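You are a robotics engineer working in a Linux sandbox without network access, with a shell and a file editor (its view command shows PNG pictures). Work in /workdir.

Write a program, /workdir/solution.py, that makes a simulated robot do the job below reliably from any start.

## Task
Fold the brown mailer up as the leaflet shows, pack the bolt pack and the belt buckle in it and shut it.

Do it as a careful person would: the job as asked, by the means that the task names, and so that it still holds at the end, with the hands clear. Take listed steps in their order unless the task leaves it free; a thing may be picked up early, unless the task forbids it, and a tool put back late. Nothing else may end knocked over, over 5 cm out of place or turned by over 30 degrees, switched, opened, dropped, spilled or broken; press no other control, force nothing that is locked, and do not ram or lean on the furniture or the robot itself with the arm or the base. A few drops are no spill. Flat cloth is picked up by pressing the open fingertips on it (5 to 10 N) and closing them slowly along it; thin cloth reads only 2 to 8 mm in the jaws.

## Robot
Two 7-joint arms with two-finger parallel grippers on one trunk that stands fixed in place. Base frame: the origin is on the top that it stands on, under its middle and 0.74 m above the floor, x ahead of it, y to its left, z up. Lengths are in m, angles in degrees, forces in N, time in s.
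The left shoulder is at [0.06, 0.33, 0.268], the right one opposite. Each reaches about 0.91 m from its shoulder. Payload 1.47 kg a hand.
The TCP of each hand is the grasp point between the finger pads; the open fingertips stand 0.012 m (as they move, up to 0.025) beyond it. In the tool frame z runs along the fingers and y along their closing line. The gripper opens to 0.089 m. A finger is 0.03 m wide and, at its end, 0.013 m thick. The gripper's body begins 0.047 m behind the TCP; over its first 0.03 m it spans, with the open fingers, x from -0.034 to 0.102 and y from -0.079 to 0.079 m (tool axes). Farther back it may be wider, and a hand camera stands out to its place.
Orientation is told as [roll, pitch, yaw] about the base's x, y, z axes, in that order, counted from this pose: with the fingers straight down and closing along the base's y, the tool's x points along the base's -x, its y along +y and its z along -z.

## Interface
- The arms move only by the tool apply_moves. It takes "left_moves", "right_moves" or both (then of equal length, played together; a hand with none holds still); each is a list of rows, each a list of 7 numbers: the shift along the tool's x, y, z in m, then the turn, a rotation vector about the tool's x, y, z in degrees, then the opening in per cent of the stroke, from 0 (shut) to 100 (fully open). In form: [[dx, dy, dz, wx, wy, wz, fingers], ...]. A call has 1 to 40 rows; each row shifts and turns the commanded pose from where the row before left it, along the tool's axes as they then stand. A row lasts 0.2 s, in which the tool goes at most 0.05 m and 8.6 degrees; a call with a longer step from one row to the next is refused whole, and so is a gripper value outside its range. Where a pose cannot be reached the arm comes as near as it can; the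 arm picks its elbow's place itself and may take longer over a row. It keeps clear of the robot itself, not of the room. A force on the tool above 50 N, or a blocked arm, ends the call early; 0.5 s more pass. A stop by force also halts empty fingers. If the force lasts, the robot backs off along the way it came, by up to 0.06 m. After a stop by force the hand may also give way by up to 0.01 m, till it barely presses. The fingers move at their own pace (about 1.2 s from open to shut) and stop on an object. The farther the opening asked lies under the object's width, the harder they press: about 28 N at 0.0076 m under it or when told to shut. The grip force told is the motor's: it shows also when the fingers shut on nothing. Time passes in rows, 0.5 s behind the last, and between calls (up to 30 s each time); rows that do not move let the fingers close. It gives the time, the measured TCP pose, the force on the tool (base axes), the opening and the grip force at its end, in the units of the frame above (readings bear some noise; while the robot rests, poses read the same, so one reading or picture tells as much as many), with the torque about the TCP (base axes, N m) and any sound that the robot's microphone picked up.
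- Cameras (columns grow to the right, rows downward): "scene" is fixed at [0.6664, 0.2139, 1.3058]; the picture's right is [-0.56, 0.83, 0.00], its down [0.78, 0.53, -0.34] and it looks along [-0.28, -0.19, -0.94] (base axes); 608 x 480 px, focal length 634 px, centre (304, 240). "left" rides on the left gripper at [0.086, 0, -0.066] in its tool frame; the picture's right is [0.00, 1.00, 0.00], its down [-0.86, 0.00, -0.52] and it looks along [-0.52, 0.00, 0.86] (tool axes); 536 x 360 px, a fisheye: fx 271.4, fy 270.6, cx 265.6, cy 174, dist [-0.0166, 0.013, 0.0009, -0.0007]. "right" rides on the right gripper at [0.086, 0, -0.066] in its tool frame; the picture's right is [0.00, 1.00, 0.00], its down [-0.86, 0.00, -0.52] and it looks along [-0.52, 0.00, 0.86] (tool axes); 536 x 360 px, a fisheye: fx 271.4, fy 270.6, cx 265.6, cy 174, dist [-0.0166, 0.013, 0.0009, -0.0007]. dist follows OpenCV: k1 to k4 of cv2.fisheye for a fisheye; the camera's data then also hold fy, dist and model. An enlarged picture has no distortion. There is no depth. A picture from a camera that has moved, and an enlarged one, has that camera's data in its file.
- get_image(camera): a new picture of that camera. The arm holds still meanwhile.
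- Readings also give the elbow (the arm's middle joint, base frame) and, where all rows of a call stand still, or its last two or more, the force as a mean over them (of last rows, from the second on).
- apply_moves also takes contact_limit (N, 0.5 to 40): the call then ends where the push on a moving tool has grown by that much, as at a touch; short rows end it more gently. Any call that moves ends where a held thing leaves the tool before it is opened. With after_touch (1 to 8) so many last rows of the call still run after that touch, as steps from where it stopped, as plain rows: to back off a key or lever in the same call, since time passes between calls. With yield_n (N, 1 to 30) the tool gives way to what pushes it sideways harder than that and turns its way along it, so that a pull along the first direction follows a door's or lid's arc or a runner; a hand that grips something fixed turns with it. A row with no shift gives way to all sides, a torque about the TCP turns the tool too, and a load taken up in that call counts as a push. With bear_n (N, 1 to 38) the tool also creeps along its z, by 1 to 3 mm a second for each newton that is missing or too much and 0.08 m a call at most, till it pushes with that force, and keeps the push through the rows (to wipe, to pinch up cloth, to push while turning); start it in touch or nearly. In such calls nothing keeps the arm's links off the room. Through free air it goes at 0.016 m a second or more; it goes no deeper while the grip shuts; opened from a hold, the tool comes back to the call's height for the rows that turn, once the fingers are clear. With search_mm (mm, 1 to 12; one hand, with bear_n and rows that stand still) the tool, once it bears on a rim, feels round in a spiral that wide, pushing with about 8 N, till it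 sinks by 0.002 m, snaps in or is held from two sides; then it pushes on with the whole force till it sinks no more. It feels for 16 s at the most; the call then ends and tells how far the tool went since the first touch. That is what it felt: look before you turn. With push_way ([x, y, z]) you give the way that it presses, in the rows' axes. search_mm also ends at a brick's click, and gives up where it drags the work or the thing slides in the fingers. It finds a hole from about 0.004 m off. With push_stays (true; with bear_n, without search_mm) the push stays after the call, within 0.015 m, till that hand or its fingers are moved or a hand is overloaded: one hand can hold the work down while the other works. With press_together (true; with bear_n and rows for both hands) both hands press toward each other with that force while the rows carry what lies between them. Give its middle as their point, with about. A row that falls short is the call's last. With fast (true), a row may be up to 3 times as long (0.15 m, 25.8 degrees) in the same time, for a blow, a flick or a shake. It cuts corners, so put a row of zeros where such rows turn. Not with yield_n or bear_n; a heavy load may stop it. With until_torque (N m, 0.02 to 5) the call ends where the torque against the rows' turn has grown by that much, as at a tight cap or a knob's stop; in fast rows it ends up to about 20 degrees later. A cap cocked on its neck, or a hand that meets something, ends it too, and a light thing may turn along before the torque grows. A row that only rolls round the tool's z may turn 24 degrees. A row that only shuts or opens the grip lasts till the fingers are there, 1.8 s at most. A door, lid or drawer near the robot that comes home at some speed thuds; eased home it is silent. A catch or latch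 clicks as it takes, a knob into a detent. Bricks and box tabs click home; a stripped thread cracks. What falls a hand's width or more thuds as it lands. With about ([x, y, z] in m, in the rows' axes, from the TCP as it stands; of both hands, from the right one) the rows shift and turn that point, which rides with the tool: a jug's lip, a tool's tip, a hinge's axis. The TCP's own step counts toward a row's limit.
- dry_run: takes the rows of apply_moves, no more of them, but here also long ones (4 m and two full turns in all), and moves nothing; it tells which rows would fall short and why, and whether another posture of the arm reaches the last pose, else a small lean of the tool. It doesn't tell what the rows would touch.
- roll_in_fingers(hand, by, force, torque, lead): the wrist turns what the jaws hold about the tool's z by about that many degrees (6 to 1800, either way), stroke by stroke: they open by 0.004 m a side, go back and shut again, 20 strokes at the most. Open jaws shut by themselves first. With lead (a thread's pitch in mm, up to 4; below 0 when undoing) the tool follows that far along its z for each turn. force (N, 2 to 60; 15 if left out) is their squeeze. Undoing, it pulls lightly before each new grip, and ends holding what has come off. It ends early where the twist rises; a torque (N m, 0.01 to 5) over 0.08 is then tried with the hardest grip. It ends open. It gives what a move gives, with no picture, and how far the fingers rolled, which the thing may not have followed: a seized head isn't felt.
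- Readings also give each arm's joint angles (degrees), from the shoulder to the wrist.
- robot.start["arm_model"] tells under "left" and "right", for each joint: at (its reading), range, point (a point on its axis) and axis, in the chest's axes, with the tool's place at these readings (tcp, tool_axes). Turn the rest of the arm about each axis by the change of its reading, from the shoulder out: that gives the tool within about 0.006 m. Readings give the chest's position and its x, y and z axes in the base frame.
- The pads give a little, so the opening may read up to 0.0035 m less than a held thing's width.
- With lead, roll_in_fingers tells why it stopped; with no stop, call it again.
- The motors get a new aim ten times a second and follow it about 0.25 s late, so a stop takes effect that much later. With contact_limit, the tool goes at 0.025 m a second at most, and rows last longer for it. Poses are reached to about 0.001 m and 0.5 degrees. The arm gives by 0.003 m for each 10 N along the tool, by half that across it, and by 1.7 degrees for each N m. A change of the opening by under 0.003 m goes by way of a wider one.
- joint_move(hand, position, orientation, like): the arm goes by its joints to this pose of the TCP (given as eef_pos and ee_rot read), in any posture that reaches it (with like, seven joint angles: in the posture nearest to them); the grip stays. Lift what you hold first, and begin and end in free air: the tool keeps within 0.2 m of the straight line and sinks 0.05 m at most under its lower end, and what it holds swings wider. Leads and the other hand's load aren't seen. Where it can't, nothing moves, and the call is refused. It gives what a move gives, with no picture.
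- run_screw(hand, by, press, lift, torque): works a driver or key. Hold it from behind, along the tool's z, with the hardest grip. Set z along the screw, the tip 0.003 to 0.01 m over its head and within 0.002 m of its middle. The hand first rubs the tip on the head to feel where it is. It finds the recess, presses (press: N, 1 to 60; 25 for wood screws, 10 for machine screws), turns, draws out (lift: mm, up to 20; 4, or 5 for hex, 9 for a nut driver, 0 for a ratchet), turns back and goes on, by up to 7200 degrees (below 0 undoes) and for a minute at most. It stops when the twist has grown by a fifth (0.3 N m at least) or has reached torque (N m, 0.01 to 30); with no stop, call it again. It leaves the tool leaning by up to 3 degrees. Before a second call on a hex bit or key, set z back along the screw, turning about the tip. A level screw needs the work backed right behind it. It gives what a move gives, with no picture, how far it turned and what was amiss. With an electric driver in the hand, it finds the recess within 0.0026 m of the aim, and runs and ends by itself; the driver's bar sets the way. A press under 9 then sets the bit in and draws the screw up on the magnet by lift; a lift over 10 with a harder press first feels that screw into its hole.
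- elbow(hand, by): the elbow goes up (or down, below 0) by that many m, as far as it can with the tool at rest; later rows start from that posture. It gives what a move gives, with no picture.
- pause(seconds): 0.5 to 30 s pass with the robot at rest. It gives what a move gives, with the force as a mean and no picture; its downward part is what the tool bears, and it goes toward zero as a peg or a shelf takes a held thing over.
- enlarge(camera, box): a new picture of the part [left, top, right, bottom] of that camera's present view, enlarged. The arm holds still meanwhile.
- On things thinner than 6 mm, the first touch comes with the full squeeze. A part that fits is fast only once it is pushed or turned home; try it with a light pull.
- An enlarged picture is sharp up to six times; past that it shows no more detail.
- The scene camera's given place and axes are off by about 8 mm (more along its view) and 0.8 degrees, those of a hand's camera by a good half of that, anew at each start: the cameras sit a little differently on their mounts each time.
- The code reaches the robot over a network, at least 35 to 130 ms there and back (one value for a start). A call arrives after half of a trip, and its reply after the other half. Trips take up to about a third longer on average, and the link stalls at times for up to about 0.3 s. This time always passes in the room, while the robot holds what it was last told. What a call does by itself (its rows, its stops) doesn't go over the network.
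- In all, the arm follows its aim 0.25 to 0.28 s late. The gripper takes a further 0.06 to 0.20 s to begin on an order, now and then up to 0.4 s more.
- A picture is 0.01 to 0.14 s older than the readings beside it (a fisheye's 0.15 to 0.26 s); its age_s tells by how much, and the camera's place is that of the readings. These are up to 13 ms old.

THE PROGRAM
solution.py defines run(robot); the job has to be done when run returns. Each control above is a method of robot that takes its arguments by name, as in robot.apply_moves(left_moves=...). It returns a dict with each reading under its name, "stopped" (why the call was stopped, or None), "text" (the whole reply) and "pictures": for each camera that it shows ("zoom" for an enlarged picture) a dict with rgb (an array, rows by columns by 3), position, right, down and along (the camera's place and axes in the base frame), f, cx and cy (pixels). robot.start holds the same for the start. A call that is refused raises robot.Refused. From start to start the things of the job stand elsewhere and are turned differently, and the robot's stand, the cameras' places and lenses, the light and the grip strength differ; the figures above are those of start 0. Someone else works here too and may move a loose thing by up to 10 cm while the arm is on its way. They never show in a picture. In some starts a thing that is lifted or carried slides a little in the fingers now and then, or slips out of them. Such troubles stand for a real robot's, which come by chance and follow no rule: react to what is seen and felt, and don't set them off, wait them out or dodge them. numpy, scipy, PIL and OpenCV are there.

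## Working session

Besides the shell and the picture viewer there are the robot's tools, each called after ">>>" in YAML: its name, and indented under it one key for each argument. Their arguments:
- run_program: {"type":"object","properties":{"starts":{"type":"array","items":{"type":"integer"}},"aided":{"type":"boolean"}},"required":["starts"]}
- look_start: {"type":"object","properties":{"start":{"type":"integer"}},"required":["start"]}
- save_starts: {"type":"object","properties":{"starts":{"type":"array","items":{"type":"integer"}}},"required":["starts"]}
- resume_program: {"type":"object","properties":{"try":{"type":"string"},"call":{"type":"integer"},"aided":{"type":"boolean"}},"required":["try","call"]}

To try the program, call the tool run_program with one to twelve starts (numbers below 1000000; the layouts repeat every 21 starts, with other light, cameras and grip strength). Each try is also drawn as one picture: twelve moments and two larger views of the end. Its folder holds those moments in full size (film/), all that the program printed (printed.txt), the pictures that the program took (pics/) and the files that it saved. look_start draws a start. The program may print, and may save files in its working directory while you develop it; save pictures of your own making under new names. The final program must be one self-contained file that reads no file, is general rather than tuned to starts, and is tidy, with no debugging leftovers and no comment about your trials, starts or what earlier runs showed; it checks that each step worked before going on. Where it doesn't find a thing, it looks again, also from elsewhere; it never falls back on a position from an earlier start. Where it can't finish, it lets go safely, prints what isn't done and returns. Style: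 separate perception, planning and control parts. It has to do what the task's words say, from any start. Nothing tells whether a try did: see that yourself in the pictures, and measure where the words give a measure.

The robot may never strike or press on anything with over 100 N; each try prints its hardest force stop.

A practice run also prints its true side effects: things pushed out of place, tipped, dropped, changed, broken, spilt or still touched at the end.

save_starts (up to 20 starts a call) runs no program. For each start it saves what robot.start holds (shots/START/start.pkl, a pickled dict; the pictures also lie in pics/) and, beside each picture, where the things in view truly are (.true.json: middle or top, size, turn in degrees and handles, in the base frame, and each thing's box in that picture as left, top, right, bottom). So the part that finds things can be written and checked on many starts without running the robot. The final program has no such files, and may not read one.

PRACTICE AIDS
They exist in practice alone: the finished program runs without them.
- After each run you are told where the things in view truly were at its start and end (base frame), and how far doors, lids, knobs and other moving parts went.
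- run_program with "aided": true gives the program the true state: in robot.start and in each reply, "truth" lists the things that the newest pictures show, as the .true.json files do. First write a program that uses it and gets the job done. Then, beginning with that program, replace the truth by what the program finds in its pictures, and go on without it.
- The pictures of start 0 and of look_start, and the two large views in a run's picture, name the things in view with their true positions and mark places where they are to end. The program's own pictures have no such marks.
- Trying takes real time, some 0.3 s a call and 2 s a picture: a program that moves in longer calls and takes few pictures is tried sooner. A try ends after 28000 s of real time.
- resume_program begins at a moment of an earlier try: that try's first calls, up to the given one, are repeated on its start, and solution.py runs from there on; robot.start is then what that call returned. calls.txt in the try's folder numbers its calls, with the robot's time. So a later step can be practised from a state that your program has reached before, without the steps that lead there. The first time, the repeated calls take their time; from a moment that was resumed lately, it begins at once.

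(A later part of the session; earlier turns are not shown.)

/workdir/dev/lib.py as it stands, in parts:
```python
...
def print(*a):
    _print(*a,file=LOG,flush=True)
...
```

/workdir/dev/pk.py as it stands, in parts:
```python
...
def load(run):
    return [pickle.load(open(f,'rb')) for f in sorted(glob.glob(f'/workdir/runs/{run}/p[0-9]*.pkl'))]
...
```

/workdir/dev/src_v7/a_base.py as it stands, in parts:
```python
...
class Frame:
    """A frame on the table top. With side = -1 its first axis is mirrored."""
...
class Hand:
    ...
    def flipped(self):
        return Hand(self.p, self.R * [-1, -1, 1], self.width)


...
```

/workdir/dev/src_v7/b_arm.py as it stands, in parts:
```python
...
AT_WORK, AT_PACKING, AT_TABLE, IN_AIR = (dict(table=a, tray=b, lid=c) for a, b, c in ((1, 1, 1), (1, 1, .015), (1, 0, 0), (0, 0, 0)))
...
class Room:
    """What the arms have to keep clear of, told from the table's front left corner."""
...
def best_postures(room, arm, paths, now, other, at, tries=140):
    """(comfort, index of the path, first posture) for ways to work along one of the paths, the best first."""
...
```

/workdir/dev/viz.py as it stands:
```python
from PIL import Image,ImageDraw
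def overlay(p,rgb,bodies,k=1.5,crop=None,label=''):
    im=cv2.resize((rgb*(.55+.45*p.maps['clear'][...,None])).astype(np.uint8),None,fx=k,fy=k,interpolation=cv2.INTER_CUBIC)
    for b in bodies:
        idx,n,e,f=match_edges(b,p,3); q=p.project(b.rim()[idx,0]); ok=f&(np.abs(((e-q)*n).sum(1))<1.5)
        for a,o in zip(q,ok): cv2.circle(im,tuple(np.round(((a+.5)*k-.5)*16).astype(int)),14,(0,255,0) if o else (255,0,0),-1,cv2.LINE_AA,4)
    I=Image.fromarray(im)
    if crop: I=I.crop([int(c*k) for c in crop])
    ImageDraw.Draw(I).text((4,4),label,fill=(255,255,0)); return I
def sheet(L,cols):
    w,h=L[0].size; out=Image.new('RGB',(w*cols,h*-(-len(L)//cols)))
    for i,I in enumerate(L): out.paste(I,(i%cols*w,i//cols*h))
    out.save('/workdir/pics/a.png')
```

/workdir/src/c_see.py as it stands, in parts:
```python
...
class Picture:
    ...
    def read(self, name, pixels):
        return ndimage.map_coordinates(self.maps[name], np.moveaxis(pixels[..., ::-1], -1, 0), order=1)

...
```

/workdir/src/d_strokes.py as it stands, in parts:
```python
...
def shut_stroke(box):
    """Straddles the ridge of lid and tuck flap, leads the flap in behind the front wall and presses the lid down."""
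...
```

```bash
cd /workdir; cat src/b_arm.py; cat dev/hook.py dev/e0.py dev/e1.py dev/res.py dev/mk.sh
```

```text
# ====================================================================== planning: the arms

# The right arm stretched upwards, from its shoulder; the left arm is its mirror image.
JOINT_POINTS = np.array([[0, 0, 0], [0, 0, 0], [0, 0, .293], [.0525, 0, .293], [-.025, 0, .6355],
                         [-.025, 0, .6355], [-.101, 0, .7325]])
TCP_POINT, TCP_AXES = np.array([-.101, 0, .8825]), np.diag([-1., -1., 1.])
JOINT_LOW = np.array([-175, -116, -175, -3, -175, -95, -175.])
JOINT_HIGH = np.array([175, 118, 175, 181, 175, 178, 175.])
LEVERAGE = np.array([1, 1, 1, 1, .5, .7, .3])
SHOULDER = {'left': np.array([.06, .33, .268]), 'right': np.array([.06, -.33, .268])}
# Spheres that cover the links (link, x, y, z, radius) and the hand (x, y, z, radius in tool axes).
LINK_SPHERES = np.array([
    [0, 0, 0, -.22, .052], [0, 0, 0, -.15, .048], [1, 0, 0, -.07, .047], [1, 0, 0, 0, .047], [1, 0, .03, 0, .047],
    [2, 0, .08, 0, .047], [2, 0, .085, .06, .042], [2, 0, .075, .11, .047], [2, 0, .03, .14, .045],
    [2, 0, 0, .085, .057], [2, 0, 0, .12, .058], [2, 0, 0, .16, .053],
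    [3, 0, 0, .21, .044], [3, .025, .005, .255, .043], [3, .0525, .02, .293, .045],
    [3, .0525, -.02, .293, .045], [4, .0525, -.085, .293, .048], [4, .015, -.09, .33, .048],
    [4, -.02, -.08, .37, .048], [4, -.025, -.02, .4, .042], [4, -.025, 0, .44, .04], [4, -.025, 0, .48, .04],
    [5, -.025, -.01, .5, .04], [5, -.025, -.045, .54, .032], [5, -.025, -.058, .59, .03],
    [5, -.025, -.045, .6355, .04], [6, -.025, .015, .6355, .042], [6, -.06, .01, .6355, .042],
    [6, -.101, 0, .625, .042], [6, -.101, 0, .68, .04], [6, -.101, 0, .73, .04]])
HAND_SPHERES = np.array([
    [0, 0, -.115, .04], [0, .022, -.075, .032], [0, -.022, -.075, .032], [0, .07, -.053, .014],
    [0, -.07, -.053, .014], [0, .055, -.07, .014], [0, -.055, -.07, .014], [.088, 0, -.07, .018],
    [.06, 0, -.095, .012], [-.058, 0, -.1, .025], [0, 0, -.03, .025], [0, 0, .005, .018],
    [0, .038, .014, .022], [0, -.038, .014, .022]])
RADIUS = np.r_[LINK_SPHERES[:, 4], HAND_SPHERES[:, 3]]
LINK = np.r_[LINK_SPHERES[:, 0], np.full(len(HAND_SPHERES), 7)].astype(int)
FINGER = np.arange(len(LINK)) >= len(LINK) - 4
# By how much the hand may come closer to each part than the arm may.
AT_WORK, AT_PACKING, AT_TABLE, IN_AIR = (dict(table=a, tray=b, lid=c) for a, b, c in ((1, 1, 1), (1, 1, .015), (1, 0, 0), (0, 0, 0)))


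def handedness(arm):
    return -1 if arm == 'left' else 1


def chain(arm, joints):
    """Rotation and shift of each link for a batch of postures."""
    q = np.radians(np.atleast_2d(joints))
    R, t = np.empty((8, len(q), 3, 3)), np.empty((8, len(q), 3))
    R[0], t[0] = np.eye(3), SHOULDER[arm]
    for i in range(7):
        step, c, s = np.zeros((len(q), 3, 3)), np.cos(q[:, i]), np.sin(q[:, i])
        a, b, s = (0, 1, s * handedness(arm)) if i % 2 == 0 else (2, 0, s)
        step[:, a, a], step[:, b, b], step[:, b, a], step[:, a, b], step[:, 3 - a - b, 3 - a - b] = c, c, s, -s, 1
        R[i + 1] = R[i] @ step
        t[i + 1] = t[i] + (R[i] - R[i + 1]) @ JOINT_POINTS[i]
    return R, t


def tool_pose(arm, joints):
    R, t = chain(arm, joints)
    return R[7] @ TCP_POINT + t[7], R[7] @ TCP_AXES


def solve(arm, hand, joints, rounds):
    """Least-motion inverse kinematics from a batch of postures; also tells which of them arrive."""
    q = np.array(np.atleast_2d(joints), float)
    for k in range(rounds + 1):
        R, t = chain(arm, q)
        tcp = R[7] @ TCP_POINT + t[7]
        miss = np.c_[hand.p - tcp, .3 * Rotation.from_matrix(hand.R @ (R[7] @ TCP_AXES).transpose(0, 2, 1)).as_rotvec()]
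        worst = np.abs(miss).max(1)
        if k == rounds or worst.max() < 2e-4:
            return q, worst < 6e-4
        axes = np.stack([R[i][:, :, 1] if i % 2 else R[i][:, :, 2] * handedness(arm) for i in range(7)], 1)
        levers = tcp[:, None] - np.stack([R[i] @ JOINT_POINTS[i] + t[i] for i in range(7)], 1)
        J = np.concatenate([np.cross(axes, levers), .3 * axes], 2)
        dq = (J @ np.linalg.solve(J.transpose(0, 2, 1) @ J + 1e-5 * np.eye(6), miss[..., None]))[..., 0]
        dq *= np.minimum(1, .4 / (np.abs(dq).max(1, keepdims=True) + 1e-9))
        q = np.clip(q + np.degrees(dq), JOINT_LOW, JOINT_HIGH)


def spheres(arm, joints):
    R, t = chain(arm, joints)
    centres = np.vstack([LINK_SPHERES[:, 1:4] * [1, handedness(arm), 1], TCP_POINT + HAND_SPHERES[:, :3] @ TCP_AXES.T])
    return np.einsum('knij,kj->nki', R[LINK], centres) + t[LINK].transpose(1, 0, 2)


def outwards(arm, joints):
    """How far all of the arm is out on its own side of the trunk."""
    return (-handedness(arm) * spheres(arm, joints)[0, :, 1] - RADIUS).min()


def box_gap(centres, low, high):
    outside = np.maximum(np.asarray(low) - centres, centres - np.asarray(high))
    return np.linalg.norm(np.maximum(outside, 0), axis=-1) + np.minimum(outside.max(-1), 0)


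def sphere_gap(a, radius_a, b, radius_b):
    square = (a * a).sum(-1)[:, :, None] + (b * b).sum(-1)[:, None] - 2 * a @ b.transpose(0, 2, 1)
    return (np.sqrt(np.maximum(square, 0)) - radius_a[:, None] - radius_b).min((1, 2))


class Room:
    """What the arms have to keep clear of, told from the table's front left corner."""

    def __init__(self, front=.37, end=.45):
        self.front, self.end = front, end
        self.fixed = [((front - .235, end + .02, -1), (front - .2, end + .06, 2)),        # shelf posts
                      ((-1, end + .02, -1), (front - .585, end + .06, 2)),
                      ((-1, end + .02, .24), (front - .2, 2, .295)),                      # shelf boards and their load
                      ((-1, end + .04, -1), (front - .255, 2, .365)),
                      ((-1, end + .02, .695), (front - .2, 2, .76)),
                      ((-1, -2, -1), (front - .68, 2, 2)),                                # wall
                      ((-1, -.25, -1), (front - .47, .25, .33)),                          # leaflets
                      ((-1, -1.2, -1), (front - .42, end - .95, .33)),
                      ((-.02, -.02, -1), (.02, .02, 1.2)), ((-.07, -.035, -1), (.075, .035, .115))]   # trunk
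        self.table = ((-1, -2, -.1), (front, end, .035))
        self.work = []         # the parts of the mailer: name, axes, origin and the corners of a box in these axes

    def depth_in_work(self, point):
        return max((-box_gap((point - origin) @ axes, *box) for _, axes, origin, box in self.work), default=0)

    def gaps(self, arm, joints, other, at=IN_AIR):
        """The clearance to each obstacle in each posture. Without a posture for the other arm, only its fixed column counts."""
        c = spheres(arm, joints)
        moving, body = LINK >= 2, (LINK == 7) & ~FINGER
        steadiness = np.where(LINK == 2, 2, 1)        # close to the shoulder, half the clearance is as good
        gaps = [((box_gap(c, *box) - RADIUS) * steadiness)[:, moving].min(1) for box in self.fixed]
        gaps.append((box_gap(c[:, body], (-1, -2, -.04), (self.front, self.end, -.008)) - RADIUS[body]).min(1))
        for name, axes, origin, box in [('table', np.eye(3), 0, self.table)] + self.work:
            gaps.append((box_gap((c - origin) @ axes, *box) - RADIUS + at[name] * (LINK == 7))[:, LINK >= 3].min(1))
        gaps += [(box_gap(c, (.044, y, -1), (.076, y, .132)) - .051 - RADIUS)[:, LINK == 7].min(1) for y in (.33, -.33)]    # the arms' feet
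        for a, b in ((LINK >= 5, LINK <= 2), (LINK == 7, (LINK == 3) | (LINK == 4))):
            gaps.append(sphere_gap(c[:, a], RADIUS[a], c[:, b], RADIUS[b]))
        there, joints = (LINK <= 1, np.zeros(7)) if other is None else (LINK >= 0, other)
        wary = RADIUS + .012 * (LINK == 2)            # the robot itself keeps farther off the shoulders
        gaps.append(sphere_gap(c[:, moving], wary[moving], spheres(OTHER[arm], joints)[:, there], wary[there]))
        return np.array(gaps)


def follow(arm, joints, path):
    """The postures along a path of the hand, for a batch of first postures."""
    track, arrived = [], True
    for hand in [path[0]] + between(path, .04, 14):
        joints, good = solve(arm, hand, joints, 5)
        track.append(joints)
        arrived = arrived & good
    return np.array(track), arrived


def comfort(room, arm, track, other, at):
    """A length that grows with clearance and with the distance from joint limits and singular postures."""
    gap = room.gaps(arm, track.reshape(-1, 7), other, at).reshape(-1, *track.shape[:2]).min((0, 1))
    slack = np.minimum(track - JOINT_LOW, JOINT_HIGH - track) + [0, 0, 0, 2, 0, 0, 0]
    shoulder = np.hypot(track[..., 1], np.abs(track[..., 2]) - 90) - 12
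    slack = np.min([slack.min(2), shoulder, track[..., 3] - 15, np.abs(track[..., 5])], (0, 1))
    return np.minimum(np.minimum(gap, .0016 * slack), .04)


def oddness(arm, joints):
    """Grows, in degrees, as postures come near those that the robot replaces by others when it is sent there."""
    q = np.atleast_2d(joints)
    R, t = chain(arm, q)
    to_wrist = R[5] @ JOINT_POINTS[5] + t[5] - SHOULDER[arm]
    to_wrist /= np.linalg.norm(to_wrist, axis=1, keepdims=True)
    elbow_drop = np.hypot(*to_wrist.T[:2]) - np.cross(to_wrist, R[3][:, :, 1])[:, 2]
    wrist_slack = np.minimum(q - JOINT_LOW, JOINT_HIGH - q)[:, 4:].min(1)
    return np.maximum([40 * (elbow_drop - .2), 25 - wrist_slack, 18 - np.abs(q[:, 5]), 45 - q[:, 3]], 0).sum(0)


def best_postures(room, arm, paths, now, other, at, tries=140):
    """(comfort, index of the path, first posture) for ways to work along one of the paths, the best first."""
    seeds = np.random.default_rng(0).uniform([-90, -50, -90, 60, -170, -70, -150], [110, 80, 150, 160, 170, 130, 150], (tries, 7))
    seeds[:tries // 2, 4] *= .35
    seeds[:tries // 2, 5] = 65
    seeds[0] = now
    found = []
    for index, path in enumerate(paths):
        first, good = solve(arm, path[0], seeds, 30)
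        if good.any():
            track, good = follow(arm, first[good], path)
            track = track[:, good]
            if good.any():
                scores = comfort(room, arm, track, other, at)
                costs = 2.5e-5 * np.linalg.norm(track[0] - now, axis=1) + 2e-4 * oddness(arm, track[0]) - scores
                found += [(cost, score, index, first) for cost, score, first in zip(costs, scores, track[0])]
    return [way[1:] for way in sorted(found, key=itemgetter(0))]


class Route:
    """Straight joint moves that take an arm clear of everything from one posture to another."""

    def __init__(self, room, arm, start, goal, other):
        self.room, self.arm, self.other = room, arm, other
        self.ends = np.array([start, goal])
        self.end_gaps = room.gaps(arm, self.ends, other)[:, None]
        self.rng, self.wanted = np.random.default_rng(0), .027
        way = [start, goal] if self.free(start, goal)[0] else self.search()
        self.waypoints = self.shortened(self.smoothed(self.shortened(way)))[1:] if way else []

    def clearance(self, a, b):
        """The least clearance of each move from a to b. What is near at the route's ends counts only if it stays near."""
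        lines = np.linspace(np.atleast_2d(a), np.atleast_2d(b), int(np.abs(b - a).max() / 3) + 3)
        postures = lines.reshape(-1, 7)
        tcp = tool_pose(self.arm, postures)[0].reshape(len(lines), -1, 3)
        direct = np.linalg.norm(tcp - np.linspace(tcp[0], tcp[-1], len(tcp)), axis=2) < .17
        high = tcp[..., 2] > np.minimum(tcp[0, :, 2], tcp[-1, :, 2]) - .04
        gaps = self.room.gaps(self.arm, postures, self.other)
        gaps[gaps > (self.end_gaps - .002 + .0004 * cdist(postures, self.ends, 'chebyshev')).min(2)] = 1
        return np.where(direct & high, gaps.min(0).reshape(len(lines), -1), -1).min(0)

    def free(self, a, b):
        return self.clearance(a, b) > self.wanted

    def search(self):
        """Grows a tree from each end till they meet. The longer that takes, the less clearance will do."""
        rng, branches = self.rng, [[[end]] for end in self.ends]
        for self.wanted in np.interp(range(500), (120, 300), (.027, .013)):
            grown, far = sorted(branches, key=len)
            tips, far_tips = (np.array([branch[-1] for branch in tree]) for tree in (grown, far))
            aims = np.r_[rng.choice(tips, 20), rng.choice(far_tips, 10)] + rng.normal(size=(30, 7)) * rng.uniform(5, 100, (30, 1))
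            aims = np.clip(aims, JOINT_LOW + 8, JOINT_HIGH - 8)
            nearest = cdist(aims * LEVERAGE, tips * LEVERAGE).argmin(1)
            steps = aims - tips[nearest]
            new = tips[nearest] + steps * np.minimum(1, rng.uniform(5, 24, (30, 1)) / np.abs(steps).max(1, keepdims=True))
            good = self.free(tips[nearest], new)
            grown += [grown[i] + [tip] for i, tip in zip(nearest[good], new[good])]
            if good.any():
                apart = cdist(new[good] * LEVERAGE, far_tips * LEVERAGE)
                i, j = np.unravel_index(apart.argmin(), apart.shape)
                link = np.linspace(new[good][i], far_tips[j], int(apart.min() / 30) + 2)
                if self.free(link[:-1], link[1:]).all():
                    return (grown[i - len(apart)] + list(link[1:-1]) + far[j][::-1])[::1 if grown is branches[0] else -1]
        return None

    def shortened(self, way):
        short, i = way[:1], 0
        while i < len(way) - 1:
            i = next(j for j in range(len(way) - 1, i, -1) if j == i + 1 or self.free(way[i], way[j])[0])
            short.append(way[i])
        return short

    def smoothed(self, way):
        """The way with its corners moved to where the legs are short and well clear, and the postures plain."""
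        for spread, i in product((25, 18, 12, 12, 8, 5), range(1, len(way) - 1)):
            if oddness(self.arm, way[i]) < 1 and self.clearance(np.array(way[i - 1:i + 1]), np.array(way[i:i + 2])).min() > .045:
                continue
            steps = self.rng.normal(size=(30, 7)) * spread / LEVERAGE * (self.rng.random((30, 7)) < .5)
            tries = np.clip(np.vstack([way[i], way[i] + steps]), JOINT_LOW + 8, JOINT_HIGH - 8)
            length = sum(np.linalg.norm((tries - way[k]) * LEVERAGE, axis=1) for k in (i - 1, i + 1))
            clear = np.minimum(self.clearance(way[i - 1], tries), self.clearance(tries, way[i + 1]))
            cost = length + 4 * oddness(self.arm, tries) - 4000 * np.minimum(clear, .05)
            way[i] = tries[np.where(clear > self.wanted, cost, np.inf).argmin()]
        return way


def robot_spheres(reading):
    """Spheres that cover both arms and their fingers, as the readings tell them."""
    centres, radii = [], []
    for arm in OTHER:
        joints, half = reading[arm + '_joint angles'], reading[arm + '_gripper_width'] / 2 + .008
        (p,), (R,) = tool_pose(arm, joints)
        centres += [spheres(arm, joints)[0], p + np.array([(0, y, z) for y in (-half, half) for z in (.008, -.02)]) @ R.T]
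        radii += [RADIUS + .004, np.full(4, .021)]
    return np.concatenate(centres), np.concatenate(radii)
import pickle, sys
NP = [0]; JOB = []
def true_pose(r):
    """Pose of the mailer from all pivots that ride with the floor."""
    m = truth(r, 'brown mailer')
    return np.array([*m['centre'][:2], m['yaw']]) if m else None
def _picture(self, arm):
    self.arms.wait(.5)
    reply = self.arms.robot.get_image(camera=arm); data = reply['pictures'][arm]; NP[0] += 1
    job = JOB[0]; self.last = reply
    pickle.dump(dict(arm=arm, data=data, reading={k: v for k, v in self.arms.reply.items() if k not in ('pictures', 'truth')}, truth=reply.get('truth', []),
                     mount=self.mounts[arm].copy(), mailer=job.mailer.values.copy(), items=[(i.values.copy(), i.level) for i in job.items],
                     who=[sys._getframe(k).f_code.co_name for k in range(1, 6)]), open('p%02d.pkl' % NP[0], 'wb'))
    return Picture(data, self.mounts[arm], robot_spheres(self.arms.reply))
Eyes.picture = _picture
_init = Job.__init__
def _job(self, robot): _init(self, robot); JOB.append(self)
Job.__init__ = _job
def _wrap(cls, name, after):
    f = getattr(cls, name)
    def g(self, *a, **k):
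        try: out = f(self, *a, **k)
        except BaseException as e:
            after(self, a, k, e); raise
        after(self, a, k, out); return out
    setattr(cls, name, g)
def _caller(n=3):
    f = sys._getframe(n); names = []
    while f and len(names) < 2:
        if f.f_code.co_name not in ('g', 'right', 'grip', '<genexpr>'): names.append(f.f_code.co_name)
        f = f.f_back
    return '<'.join(names)
NC = [0]; LAST = ['']
def _note(self, a, k, out):
    r = self.reply; NC[0] += 1
    if r['stopped']: trace('   STOP', r['stopped'][:160])
    for l in r['text'].splitlines():
        if 'heard' in l: trace('   ', l[:100])
_wrap(Arms, 'note', _note)
def _changes(r):
    now = dict(w.split('=') for w in state(r).split() if '=' in w); old = LAST[0] or {}
    if not now: return ''
    LAST[0] = {**old, **now}; m = truth(r, 'brown mailer')
    things = ''
    for n in ('bolt pack', 'belt buckle'):
        t = truth(r, n)
        if t and LAST[0].get(n) != t['centre']: LAST[0][n] = t['centre']; things += f"{n[5:]}{t['centre']}y{t['yaw']:.0f}t{t['tilt']} "
    return things + (f"M{m['centre'][0]:.3f},{m['centre'][1]:.3f},{m['yaw']:.0f}" + (f" tilt{m['tilt']}" if m['tilt'] else '') if m else '') + ' ' + ' '.join(f'{k}={v}' for k, v in now.items() if abs(float(v) - float(old.get(k, 0))) > 1)
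def _move(self, a, k, out):
    arm = a[0]; r = self.reply
    trace('  t%.0f %s %s %s F%s w%.4f %s %s' % (r['t'], arm[0], _caller(), sys._getframe(2).f_locals.get('name', '') if sys._getframe(2).f_code.co_name == 'right' else '', np.round(self.force(arm)).astype(int), self.opening(arm), _changes(r), out if out else ''))
_wrap(Arms, 'move', _move)
def _prepare(self, a, k, out):
    trace('  t%.0f %s prepare %s' % (self.reply['t'], a[0][0], _caller()), out if isinstance(out, BaseException) else np.round(self.joints(a[0])).astype(int))
_wrap(Arms, 'prepare', _prepare)
KEY = lambda k: SHORT({'front': 'front wall', 'back': 'back wall', 'tuck': 'tuck flap'}.get(k, k)) if isinstance(k, str) else ('r' if k[1] > 0 else 'l') + SHORT({'outer': 'outer wall', 'top': 'wall top', 'inner': 'inner wall', 'wing': 'lid wing'}.get(k[0], k[0]))
def _found(self, a, k, out):
    M = a[0] if isinstance(a[0], Mailer) else a[1]; r = self.last; T = true_pose(r); tr = {SHORT(t['name']): t['now'] for t in r.get('truth', []) if 'now' in t and 'mailer' in t['name']}
    trace(' SEEN p%02d' % NP[0], M.values[:3].round(4), 'err', None if T is None else np.r_[(M.values[:2] - T[:2]) * 1000, wrap(M.values[2] - T[2])].round(1),
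          ' '.join('%s=%.0f/%s' % (KEY(k), M[k], '%.0f' % tr[KEY(k)] if KEY(k) in tr else '?') for k in PANELS if k != 'floor' and (M[k] or abs(tr.get(KEY(k), 0)) > 2)), out if isinstance(out, BaseException) else '')
_wrap(Eyes, 'find_mailer', _found); _wrap(Eyes, 'calibrate', _found)
def _item(self, a, k, out):
    it = a[0]; t = truth(self.last, it.name)
    trace(' SEEN p%02d' % NP[0], it.name, it.values.round(4), it.level, 'err', t and np.r_[(it.values[:2] - t['centre'][:2]) * 1000, wrap(it.values[2] - t['yaw'])].round(1), out or '')
_wrap(Eyes, 'find_item', _item)
_fit = fit
def fit(body, pictures, folds=(), mount=None):
    q = _fit(body, pictures, folds, mount); trace('   fit p%02d %s %.2f' % (NP[0], body.name, q), '' if mount is None else (mount * 1000).round(1)); return q
_steps = Job.steps; STOP = [99]; FIRST = [0]
def steps(self):
    def logged(i, name, step):
        def f(*a):
            trace('STEP %d %s t%.0f' % (i, name, self.arms.reply['t']), 'room %.3f %.3f' % (self.room.front, self.room.end) if i == 1 else '')
            pickle.dump(dict(t=self.arms.reply['t'], fixed=[self.mailer.keys.index(k) for k in self.mailer.fixed], mailer=self.mailer.values, items=[(it.values, it.level) for it in self.items], room=(self.room.front, self.room.end), mounts=self.eyes.mounts,
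                             shift=self.shift, bulge=self.bulge, side=self.side, aim={h: (a.p, a.R, a.width) for h, a in self.arms.aim.items()},
                             hold=self.hold and (self.hold.args[0].__dict__, self.hold.keywords)), open('s%02d_%d.pkl' % (i, self.arms.reply['t']), 'wb'))
            try: step(*a)
            except BaseException as e: trace('TROUBLE', repr(e)); raise
        return f
    return [(name, folds, logged(i, name, step), *a) for i, (name, folds, step, *a) in enumerate(_steps(self))][FIRST[0]:STOP[0]]
Job.steps = steps
def _restore(self, robot):
    _job(self, robot)
    t = robot.start.get('t', 0)
    if t < 1: return
    s = min(STATES, key=lambda s: abs(s['t'] - t) + 50 * np.linalg.norm(np.subtract(s['aim']['right'][0], robot.start['right_eef_pos'])))
    trace('RESUMED at', t, 'state', s['t'], s['step'])
    self.mailer.values[:] = s['mailer']; self.mailer.fixed = {self.mailer.keys[i] for i in s['fixed']} if 'fixed' in s else {k for k in PANELS if self.mailer[k] == 90 and k != 'front'}
    for it, (v, l) in zip(self.items, s['items']): it.values[:] = v; it.level = l
    self.arms.room = Room(*s['room'])
    for h in OTHER:
        self.eyes.mounts[h][:] = s['mounts'][h]; p, R, w = s['aim'][h]; self.arms.aim[h] = Hand(p, np.array(R), w)
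    self.shift, self.bulge, self.side = s['shift'], s['bulge'], s['side']
    if s['hold']:
        f, kw = s['hold']; self.hold = partial(holder, Frame(f['x'], f['y'], f['yaw'], f['side']), **kw)
    self.mind(); FIRST[0] = s['step']; self.eyes.last = robot.start
Job.__init__ = _restore
def _through(self, arm, stroke, other_stays=True):
    text = self.robot.dry_run(**self.rows(arm, whole(stroke)))['text']
    if 'short' in text: trace('   DRY', len(whole(stroke)), np.round(self.joints(arm)), text[:260])
    return 'fall short' not in text or 'other arm' in text and not other_stays
_move0 = Arms.move
def _predicting(self, arm, path, *a, **k):
    q0, aim = self.joints(arm), self.aim[arm]
    try: return _move0(self, arm, path, *a, **k)
    finally:
        q = self.joints(arm); T = follow(arm, q0, [aim] + list(path))[0][:, 0]
        if np.linalg.norm(self.aim[arm].p - path[-1].p) < .001 and np.abs(T[-1] - q).max() > 8 or self.reply['stopped'] and 'blocked' in self.reply['stopped']:
            trace('   DEV', np.round(q0), np.round(T[-1]), np.round(q), 'J4max %.0f' % T[:, 3].max())
        g = self.room.gaps(arm, q, None)[:8].min()
        if g < .012: trace('   NEAR %.3f' % g, np.round(q))
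Arms.move = _predicting
Arms.gets_through = _through
def _short(self, a, k, out):
    for l in self.reply['text'].splitlines():
        if 'out of reach' in l: trace('   SHORT', l[:200])
_wrap(Arms, 'note', _short)

_swing = Arms.swing
def _swinging(self, arm, posture, hand=None):
    q0 = self.joints(arm)
    try: return _swing(self, arm, posture, hand)
    except BaseException as e: trace('   SWING', repr(e)[:200]); raise
    finally:
        q = self.joints(arm); d = np.abs(q - posture).max(); e = np.linalg.norm(spheres(arm, q) - spheres(arm, posture), axis=2).max()
        L = np.linspace(q0, q, 30); g = self.room.gaps(arm, L, self.joints(OTHER[arm]))
        print('J', arm[0], int(hand is not None), *q0.round(1), *posture.round(1), *q.round(1), '%.3f %.3f %.1f' % (e, g[:10].min(), self.reply['t']), file=JLOG, flush=True)
        if e > .04 or g[:10].min() < .008: trace('   OFF t%.0f' % self.reply['t'], arm[0], 'goal' if hand else 'way', q0.round(), posture.round(), q.round(), 'moved %.3f gap %.3f #%d odd %.0f' % (e, g[:10].min(), g[:10].min(1).argmin(), oddness(arm, posture)[0]))
JLOG = open('joints.txt', 'w')
Arms.swing = _swinging
_route = Route.__init__
def _routing(self, room, arm, start, goal, other):
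    _route(self, room, arm, start, goal, other)
    if self.wanted < .027 or not self.waypoints: trace('   ROUTE', arm[0], '%.3f' % self.wanted, len(self.waypoints), start.round(), goal.round())
Route.__init__ = _routing

# emulated slips near the mailer's wall (development only)
RNG = []; DROPS = [0]; TOOK = [0]
_carry_move = Arms.move
def _dropping(self, arm, path, step=.012, swing=5, carrying=False, **k):
    job = JOB[0]
    if not RNG:
        RNG.append(np.random.default_rng(int(abs(self.robot.start['left_eef_pos'][0]) * 1e5 + abs(self.robot.start['right_eef_pos'][1]) * 1e4)))
        DROPS[0] = 4 if RNG[0].random() < .72 else 0; trace('DROPS', DROPS[0])
    if carrying and self.opening(arm) > .035 and DROPS[0]:
        hands = between([self.aim[arm]] + list(path), step, swing)
        at = np.array([job.box.from_base(h.p) for h in hands])
        if abs(at[-1, 0]) < .06 and abs(at[-1, 1]) < .06 and abs(at[0, 0]) > .1 and RNG[0].random() < .75:
            u = RNG[0].uniform(.045, .125); i = max(0, int(np.argmax((np.abs(at[:, 0]) < u) & (np.abs(at[:, 1]) < .1))) - 1)
            DROPS[0] -= 1; trace('EMULATED DROP at', at[i].round(3), 'aimed u %.3f' % u)
            rest = [h.opened(.058) for h in hands[i:i + 3]]
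            try: _carry_move(self, arm, hands[:i] + rest, .05, 8.5)
            finally: self.wait(1); trace('   AFTER', _changes(self.reply))
            for n in ('bolt pack', 'belt buckle'):
                t = truth(self.reply, n)
                if t: trace('   LIES', n, job.box.from_base(t['centre']).round(3), 'yaw %.0f tilt %s' % (wrap(t['yaw'] - job.box.yaw), t['tilt']))
            self.withdraw(arm); self.park(arm); self.park('left'); job.mind()
            list(job.eyes.pictures('right', job.box.origin, [(job.box.yaw - 90, 88), (job.box.yaw, 65), (job.box.yaw - 90, 65), (job.box.yaw + 180, 65)], .26))
            trace('   VIEWS up to p%02d' % NP[0])
            for n in ('bolt pack', 'belt buckle'):
                t = truth(job.eyes.last, n)
                if t: trace('   LIES', n, job.box.from_base(t['centre']).round(3), 'yaw %.0f tilt %s' % (wrap(t['yaw'] - job.box.yaw), t['tilt']))
            raise Trouble('emulated slip')
    return _carry_move(self, arm, path, step, swing, carrying, **k)
Arms.move = _dropping
"""res.py TRY:step[:k] ...  -> dev/states.py with the job states at these steps; prints the calls to resume from."""
import sys, glob, pickle, re, json, os
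import numpy as np
def plain(x):
    if isinstance(x, np.ndarray): return x.tolist()
    if isinstance(x, dict): return {k: plain(v) for k, v in x.items()}
    if isinstance(x, (list, tuple)): return [plain(v) for v in x]
    if isinstance(x, np.generic): return x.item()
    return x
path = '/workdir/dev/states.json'
S = json.load(open(path)) if os.path.exists(path) else {}
for a in sys.argv[1:]:
    t, step, *k = a.split(':')
    files = sorted(glob.glob(f'/workdir/runs/{t}/s{int(step):02d}_*.pkl'), key=lambda f: int(f.split('_')[-1][:-4]))
    s = plain(pickle.load(open(files[int(k[0]) if k else 0], 'rb'))); s['step'] = int(step)
    calls = [l.split() for l in open(f'/workdir/runs/{t}/calls.txt') if l[0].isdigit()]
    n = [int(c[0]) for c in calls if float(c[1]) <= s['t'] + .06][-1]
    print(t, 'step', step, 't', s['t'], 'call', n)
    S.pop(a, None); S[a] = s
S = dict(list(S.items())[-14:])
json.dump(S, open(path, 'w'))
open('/workdir/dev/states.py', 'w').write('STATES = ' + repr(list(S.values())) + '\n')
#!/bin/bash
cd /workdir; cat src/[a-f]_*.py dev/dbg.py dev/states.py dev/hook.py dev/$1.py > solution.py
```

```bash
cd /workdir; for s in 97 100; do echo == $s; sed -n '/STEP 17/,$p' runs/064_start$s/log.txt | cut -c1-170 | head -24; done; cat dev/t19.py; cat dev/pk.py dev/sub.py
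```

```text
== 97
STEP 17 shutting the lid t887 
  t894 l _predicting<_dropping  F[ 1 -1  0] w0.0701 M0.282,-0.025,-63  
  t894 l prepare shut<f [ -20   62   46   95   12   87 -132]
  t897 l _predicting<_dropping  F[1 0 0] w0.0705 pack[0.296, -0.05, 0.012]y26t0 buckle[0.268, 0.003, 0.014]y-152t0 M0.277,-0.027,-63  
  t897 r prepare shut<f the right arm finds no way to its work
TROUBLE NoWay('the right arm finds no way to its work')
  t899 l _predicting<_dropping  F[0 1 0] w0.0825 M0.277,-0.027,-63  
  t901 l _predicting<_dropping  F[0 1 1] w0.0821 M0.277,-0.027,-63  
  t902 r prepare pictures<find_mailer [ -36  -36   26  152   55   89 -129]
   fit p45 mailer 0.84 
   fit p45 mailer 0.84 
   fit p45 mailer 0.84 
 SEEN p45 [  0.274   -0.0274 -63.1157] err [-3.  -0.4 -0.1] fw=90/? bw=85/87 l=27/25 tf=61/61 rfe=90/? rbe=90/90 row=90/? rwt=90/89 riw=90/90 rlw=96/93 lfe=90/? lbe=90/90
STEP 17 shutting the lid t903 
  t906 l _predicting<_dropping  F[ 1  0 -1] w0.0701 M0.277,-0.027,-63  
  t906 l prepare shut<f [ -19   61   45   96   13   86 -133]
  t908 l _predicting<_dropping  F[0 0 0] w0.0705 pack[0.291, -0.052, 0.012]y26t0 buckle[0.263, 0.001, 0.014]y-153t0 M0.272,-0.030,-63  
  t908 r prepare shut<f the right arm finds no way to its work
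TROUBLE NoWay('the right arm finds no way to its work')
  t910 l _predicting<_dropping  F[0 0 1] w0.0826 M0.272,-0.030,-63  
  t912 l _predicting<_dropping  F[0 0 0] w0.0826 M0.272,-0.030,-63  
  t914 r prepare pictures<find_mailer [ -32  -36   23  153   54   88 -128]
   fit p46 mailer 0.84 
   fit p46 mailer 0.84 
== 100
STEP 17 shutting the lid t1006 
  t1014 l _predicting<_dropping  F[ 0  0 -1] w0.0699 M0.278,-0.066,-63  
  t1014 l prepare shut<f [  -8   59   37   92   22   87 -136]
  t1016 l _predicting<_dropping  F[0 1 0] w0.0699 pack[0.29, -0.09, 0.012]y-154t0 buckle[0.264, -0.039, 0.014]y-153t0 M0.273,-0.069,-63  
  t1016 r prepare shut<f the right arm finds no way to its work
TROUBLE NoWay('the right arm finds no way to its work')
  t1018 l _predicting<_dropping  F[-1  0  1] w0.0820 M0.273,-0.069,-63  
  t1020 l _predicting<_dropping  F[0 0 0] w0.0820 M0.273,-0.069,-63  
  t1022 r prepare pictures<find_mailer [ -34  -32   18  151   48   88 -132]
   fit p49 mailer 0.93 
   fit p49 mailer 0.93 
   fit p49 mailer 0.93 
 SEEN p49 [  0.2714  -0.069  -63.4591] err [-1.6 -0.  -0.5] fw=90/? bw=85/85 l=27/26 tf=61/61 rfe=90/? rbe=90/90 row=90/? rwt=90/91 riw=90/88 rlw=96/88 lfe=90/? lbe=90/90
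STEP 17 shutting the lid t1023 
  t1026 l _predicting<_dropping  F[-1  0  0] w0.0699 M0.273,-0.069,-63  
  t1026 l prepare shut<f [  -8   59   38   93   21   86 -135]
  t1027 l _predicting<_dropping  F[0 0 0] w0.0699 pack[0.286, -0.093, 0.012]y-154t0 buckle[0.261, -0.041, 0.014]y-153t0 M0.269,-0.071,-63  
  t1027 r prepare shut<f the right arm finds no way to its work
TROUBLE NoWay('the right arm finds no way to its work')
  t1029 l _predicting<_dropping  F[ 0 -1  0] w0.0820 M0.269,-0.071,-63  
  t1032 l _predicting<_dropping  F[0 1 0] w0.0820 M0.269,-0.071,-63  
  t1032 r prepare pictures<find_mailer [ -36  -34   18  152   48   90 -132]
   fit p50 mailer 0.89 
   fit p50 mailer 0.89 
# kinematic dry run of the whole job on saved starts
exec(open("/workdir/dev/off.py").read()); exec(open("/workdir/dev/fake.py").read()); import time,io,contextlib
from multiprocessing import Pool
def one(s):
    global table_edge,fit,search,locate_mailer,locate_item,best_postures
    R=Fake(s,physics=False); r=start(s); T={n:truth(r,n) for n in('brown mailer','bolt pack','belt buckle')}; buf=io.StringIO(); seen=set(); t0=time.time(); low={}
    for n in T:
        if T[n] is None: T[n]={'centre':[.2,.38 if 'buck' in n else -.25],'yaw':30}
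    def put(b,n):
        if n not in seen: b.put(Frame(*T[n]['centre'][:2],T[n]['yaw'])); seen.add(n)
        return True
    table_edge=lambda p,a,o:CORNER[s%21][a]; fit=lambda *a,**k:1; search=lambda m,*a:put(m,'brown mailer'); locate_mailer=lambda *a:True; locate_item=lambda it,*a:put(it,it.name)
    Eyes.picture=lambda e,a:None; Arms.feel=lambda *a:None; Arms.opening=lambda a,h:max(.003,a.reply[h+'_gripper_width']) if a.reply[h+'_gripper_width']<.03 else .03
    _am=R.apply_moves
    def am(**k):
        o=_am(**k); o['text']='heard: click, click'
        if k.get('contact_limit')==2.: o['stopped']='changed by as much'
        return o
    R.apply_moves=am
    def prep(a,arm,*st,**k):
        who=sys._getframe(1).f_code.co_name
        q0=a.joints(arm); t1=time.time()
        try: o=_prep(a,arm,*st,**k)
        except NoWay:
            print('-'+who[:6]+arm[0]+'%.0f'%(time.time()-t1),end=' ')
            if who=='park': print(np.round(q0))
            if who not in('pictures','prepare_past','drag','park'): why(a.room,arm,sum(st[0].values(),[]),a.joints(arm),a.joints(OTHER[arm]))
            raise
        c=comfort(a.room,arm,follow(arm,a.joints(arm),sum(o.values(),[]))[0],a.joints(OTHER[arm]),k.get('at',AT_WORK))[0]
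        if os.environ.get('V') and arm[0] in os.environ['V']: print('\n',who,arm[0],np.round(q0),'->',np.round(a.joints(arm)),'%.0f %.1fs'%(1000*c,time.time()-t1),end='')
        if c<.015: print('%s:%s=%.0f'%(who,arm[0],1000*c),end=' ')
        if who=='prepare_past': f=sys._getframe(2).f_locals; print(*(('PICK',arm[0],f['lean'],f['way'],'box' if f['packed'] else 'spot') if 'lean' in f else ('SHOVE',arm[0])),end=' ')
        if who=='drag': print('drag',sys._getframe(1).f_locals['u'],end=' ')
        if who=='take_hold' and not low: low[1]=1; print('shift',sys._getframe(1).f_locals['self'].shift,sys._getframe(1).f_locals['self'].bulge,end=' ')
        return o
    Arms.prepare=prep
    import copy
    P=[]; _ri=Route.__init__
    def ri(r,room,arm,a,b,other):
        t1=time.time(); _ri(r,room,arm,a,b,other); f=sys._getframe(1); names=[]
        while f: names.append(f.f_code.co_name); f=f.f_back
        P.append(dict(s=s,room=copy.deepcopy(room.__dict__),arm=arm,a=a,b=b,other=other,w=r.waypoints,t=time.time()-t1,who=[n for n in names if n not in('go_to','prepare','prep')][:2]))
    Route.__init__=ri
    with contextlib.redirect_stdout(buf): run(R)
    pickle.dump(P,open('/tmp/routes_%d.pkl'%s,'wb'))
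    return '%d t=%.0f cpu=%.0f gap=%.3f '%(s,R.t,time.time()-t0,R.mingap)+buf.getvalue().strip()[:3000 if os.environ.get('V') else 700]
if __name__=='__main__':
    for o in Pool(2,maxtasksperchild=1).imap(one,eval(sys.argv[1])): print(o,flush=True)
exec(open('/workdir/dev/off.py').read()); exec(open('/workdir/dev/viz.py').read())
def load(run):
    return [pickle.load(open(f,'rb')) for f in sorted(glob.glob(f'/workdir/runs/{run}/p[0-9]*.pkl'))]
def pic(d,mount=None): return Picture(d['data'],d['mount'] if mount is None else mount,robot_spheres(d['reading']))
def fine_pose(things):
    """Mailer pose from the pivots and centres that ride with the floor (flat panels only)."""
    K={'front wall':((0,-.0565),(0,-.0879)),'back wall':((0,.0565),(0,.0879))}
    for s,n in((1,'right'),(-1,'left')): K.update({n+' outer wall':((s*.0933,0),(s*.1248,0)),n+' wall top':(None,(s*.1596,0)),n+' inner wall':(None,(s*.1945,0))})
    A=[];B=[]
    for t in things:
        n=t['name'].replace('brown mailer ','')
        if t['name']=='brown mailer': A.append((0,0)); B.append(t['centre'][:2])
        if n in K:
            if K[n][0]: A.append(K[n][0]); B.append(t['pivot'][:2])
            if abs(t['now'])<2 and t['centre'][2]<.004: A.append(K[n][1]); B.append(t['centre'][:2])
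    if len(A)<3: return np.full(3,np.nan)
    A=np.array(A)@[1,1j]; B=np.array(B)@[1,1j]; z=((B-B.mean())*(A-A.mean()).conj()).sum(); z/=abs(z); c=B.mean()-z*A.mean()
    return np.array([c.real,c.imag,np.degrees(np.angle(z))])
def err(v,T): e=v[:3]-T; return np.array([*(e[:2]*1000),wrap(e[2])]).round(2)
def sub(p,*pairs):
    s=open('/workdir/'+p).read()
    for a,b in pairs:
        assert s.count(a)==1,(p,a,s.count(a))
        s=s.replace(a,b)
    open('/workdir/'+p,'w').write(s)
```

```bash
cd /workdir; export OMP_NUM_THREADS=1 OPENBLAS_NUM_THREADS=1; cat dev/off.py | head -40; grep -n "^def why" -A14 dev/*.py | cut -c1-220 | head -30
cat > dev/t95.py <<'E'
exec(open('/workdir/dev/off.py').read()); exec(open("/workdir/dev/fake.py").read())
for run,q in(('064_start97',[-20,62,46,95,12,87,-132]),('064_start100',[-8,59,37,92,22,87,-136])):
    s=pickle.load(open(sorted(glob.glob(f'/workdir/runs/{run}/s17_*.pkl'))[0],'rb'))
    room=Room(*s['room']); box=Frame(*s['mailer'][:3]); q=np.array(q,float)
    st=shut_stroke(box)
    for name,keys in(('all',list(st)),('noseat',['approach','lead','press']),('seat',['seat','away'])):
        for flip in(0,1):
            path=[h.flipped() if flip else h for k in keys for h in st[k]]
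            for oth in(q,None):
                f=best_postures(room,'right',[path],np.zeros(7),oth,AT_WORK)
                print(run,name,flip,oth is not None,[ (round(x[0],3),x[2].round()) for x in f[:1]])
E
python3 dev/t95.py
```

```text
# offline helpers
import sys,pickle,json,glob,os
os.chdir('/tmp')
for f in sorted(glob.glob('/workdir/src/[a-f]_*.py'))+['/workdir/dev/dbg.py']: exec(compile(open(f).read(),f,'exec'))
trace=print
CORNER={0:(.37,.49),1:(.32,.39),3:(.32,.39),6:(.32,.39),5:(.37,.39),10:(.37,.39),**{k:(.37,.44) for k in(2,4,7,8,18)},**{k:(.37,.49) for k in(13,15,16)},**{k:(.37,.54) for k in(9,11,12,14,17,19,20)}}
def start(s):
    r=pickle.load(open(f'/workdir/shots/{s}/start.pkl','rb')); T={}
    for f in glob.glob(f'/workdir/shots/{s}/pics/*.true.json')+glob.glob(f'/workdir/shots/{(s+21)%42}/pics/*.true.json'):
        for t in json.load(open(f))['things']: T.setdefault(t['name'],t)
    r['truth']=list(T.values()); return r
def why(room,arm,path,now,other):
    b=best_postures(room,arm,[path],now,other,AT_WORK)
    if not b:
        seeds=np.random.default_rng(0).uniform(JOINT_LOW,JOINT_HIGH,(100,7))
        print('unreachable at',[i for i,h in enumerate(path) if not solve(arm,h,seeds,40)[1].any()],'of',len(path)); return
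    for c,p,q in b[:1]:
        T=follow(arm,q,path)[0][:,0]; C=spheres(arm,T); out={}
        for i,box in enumerate(room.fixed): out['fix%d'%i]=np.where(LINK>=2,box_gap(C,*box)-RADIUS,1)
        near=(LINK>=3)&(LINK<7); out['table']=np.where(near,box_gap(C,*room.table)-RADIUS,1)
        out['handtable']=np.where((LINK==7)&~FINGER,box_gap(C,(-1,-2,-.04),(room.front,room.end,-.008))-RADIUS,1)
        for i,(n,ax,o,box) in enumerate(room.work): out['work%d'%i]=np.where(near,box_gap((C-o)@ax,*box)-RADIUS,1)
        d=lambda a,ra,b,rb:(np.linalg.norm(a[:,:,None]-b[:,None],axis=-1)-ra[:,None]-rb).min(2)
        out['self']=np.where(LINK>=5,d(C,RADIUS,C[:,LINK<=2],RADIUS[LINK<=2]),1); m=(LINK==3)|(LINK==4); out['self2']=np.where(LINK==7,d(C,RADIUS,C[:,m],RADIUS[m]),1)
        if other is not None: out['other']=np.where(LINK>=2,d(C,RADIUS,spheres(OTHER[arm],other),RADIUS),1)
        print('  why %.3f'%c,np.round(T[0]),np.round(T[-1]),'J6min %.0f J4 %.0f-%.0f lim %.0f'%(np.abs(T[:,5]).min(),T[:,3].min(),T[:,3].max(),np.minimum(T-JOINT_LOW,JOINT_HIGH-T).min()),' '.join('%s=%.3f@%d/%d:s%d'%(k,v.min(),v.min(1).argmin(),len(T),v.min(0).argmin()-len(LINK_SPHERES)) for k,v in out.items() if v.min()<.025))
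WHY=False
_prep=Arms.prepare
def prep(s,arm,path,*a,**k):
    try: return _prep(s,arm,path,*a,**k)
    except Trouble:
        if WHY: why(s.room,arm,sum(path.values(),[]),s.joints(arm),s.joints(OTHER[arm]))
        raise
Arms.prepare=prep
dev/off.py:12:def why(room,arm,path,now,other):
dev/off.py-13-    b=best_postures(room,arm,[path],now,other,AT_WORK)
dev/off.py-14-    if not b:
dev/off.py-15-        seeds=np.random.default_rng(0).uniform(JOINT_LOW,JOINT_HIGH,(100,7))
dev/off.py-16-        print('unreachable at',[i for i,h in enumerate(path) if not solve(arm,h,seeds,40)[1].any()],'of',len(path)); return
dev/off.py-17-    for c,p,q in b[:1]:
dev/off.py-18-        T=follow(arm,q,path)[0][:,0]; C=spheres(arm,T); out={}
dev/off.py-19-        for i,box in enumerate(room.fixed): out['fix%d'%i]=np.where(LINK>=2,box_gap(C,*box)-RADIUS,1)
dev/off.py-20-        near=(LINK>=3)&(LINK<7); out['table']=np.where(near,box_gap(C,*room.table)-RADIUS,1)
dev/off.py-21-        out['handtable']=np.where((LINK==7)&~FINGER,box_gap(C,(-1,-2,-.04),(room.front,room.end,-.008))-RADIUS,1)
dev/off.py-22-        for i,(n,ax,o,box) in enumerate(room.work): out['work%d'%i]=np.where(near,box_gap((C-o)@ax,*box)-RADIUS,1)
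dev/off.py-23-        d=lambda a,ra,b,rb:(np.linalg.norm(a[:,:,None]-b[:,None],axis=-1)-ra[:,None]-rb).min(2)
dev/off.py-24-        out['self']=np.where(LINK>=5,d(C,RADIUS,C[:,LINK<=2],RADIUS[LINK<=2]),1); m=(LINK==3)|(LINK==4); out['self2']=np.where(LINK==7,d(C,RADIUS,C[:,m],RADIUS[m]),1)
dev/off.py-25-        if other is not None: out['other']=np.where(LINK>=2,d(C,RADIUS,spheres(OTHER[arm],other),RADIUS),1)
dev/off.py-26-        print('  why %.3f'%c,np.round(T[0]),np.round(T[-1]),'J6min %.0f J4 %.0f-%.0f lim %.0f'%(np.abs(T[:,5]).min(),T[:,3].min(),T[:,3].max(),np.minimum(T-JOINT_LOW,JOINT_HIGH-T).min()),' '.join('%s=%.3f@%
064_start97 all 0 True [(np.float64(0.034), array([ 35.,  18.,  12.,  97.,   7.,  97., 109.]))]
064_start97 all 0 False [(np.float64(0.04), array([-80., -42., 105.,  94.,  37., 110.,  82.]))]
064_start97 all 1 True [(np.float64(0.034), array([ 20.,  20.,  29.,  97.,   3.,  96., -67.]))]
064_start97 all 1 False [(np.float64(0.04), array([-13.,  49.,  81.,  96., -24., 102., -41.]))]
064_start97 noseat 0 True [(np.float64(0.034), array([ 35.,  18.,  12.,  97.,   7.,  97., 109.]))]
064_start97 noseat 0 False [(np.float64(0.04), array([-80., -42., 105.,  94.,  37., 110.,  82.]))]
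064_start97 noseat 1 True [(np.float64(0.034), array([ 20.,  20.,  29.,  97.,   3.,  96., -67.]))]
064_start97 noseat 1 False [(np.float64(0.04), array([-13.,  49.,  81.,  96., -24., 102., -41.]))]
064_start97 seat 0 True [(np.float64(0.04), array([ 13., -16.,  45., 152.,  18.,  41., 107.]))]
064_start97 seat 0 False [(np.float64(0.04), array([ 13., -16.,  45., 152.,  18.,  41., 107.]))]
064_start97 seat 1 True [(np.float64(0.04), array([ 39., -12.,  19., 152.,   6.,  40., -64.]))]
064_start97 seat 1 False [(np.float64(0.04), array([ 39., -12.,  19., 152.,   6.,  40., -64.]))]
064_start100 all 0 True [(np.float64(0.029), array([ -6.,  19.,  55., 105.,  -3.,  95., 115.]))]
064_start100 all 0 False [(np.float64(0.029), array([ -6.,  19.,  55., 105.,  -3.,  95., 115.]))]
064_start100 all 1 True [(np.float64(0.033), array([-23.,  47.,  86., 104., -24., 101., -43.]))]
064_start100 all 1 False [(np.float64(0.035), array([-23.,  56.,  92., 103., -30., 105., -37.]))]
064_start100 noseat 0 True [(np.float64(0.029), array([ -6.,  19.,  55., 105.,  -3.,  95., 115.]))]
064_start100 noseat 0 False [(np.float64(0.029), array([ -6.,  19.,  55., 105.,  -3.,  95., 115.]))]
064_start100 noseat 1 True [(np.float64(0.033), array([-23.,  47.,  86., 104., -24., 101., -43.]))]
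064_start100 noseat 1 False [(np.float64(0.035), array([-23.,  56.,  92., 103., -30., 105., -37.]))]
064_start100 seat 0 True [(np.float64(0.04), array([ -1., -33.,  57., 157.,  37.,  49.,  89.]))]
064_start100 seat 0 False [(np.float64(0.04), array([ -1., -33.,  57., 157.,  37.,  49.,  89.]))]
064_start100 seat 1 True [(np.float64(0.04), array([  3., -30.,  53., 157.,  33.,  47., -89.]))]
064_start100 seat 1 False [(np.float64(0.04), array([  3., -30.,  53., 157.,  33.,  47., -89.]))]
```

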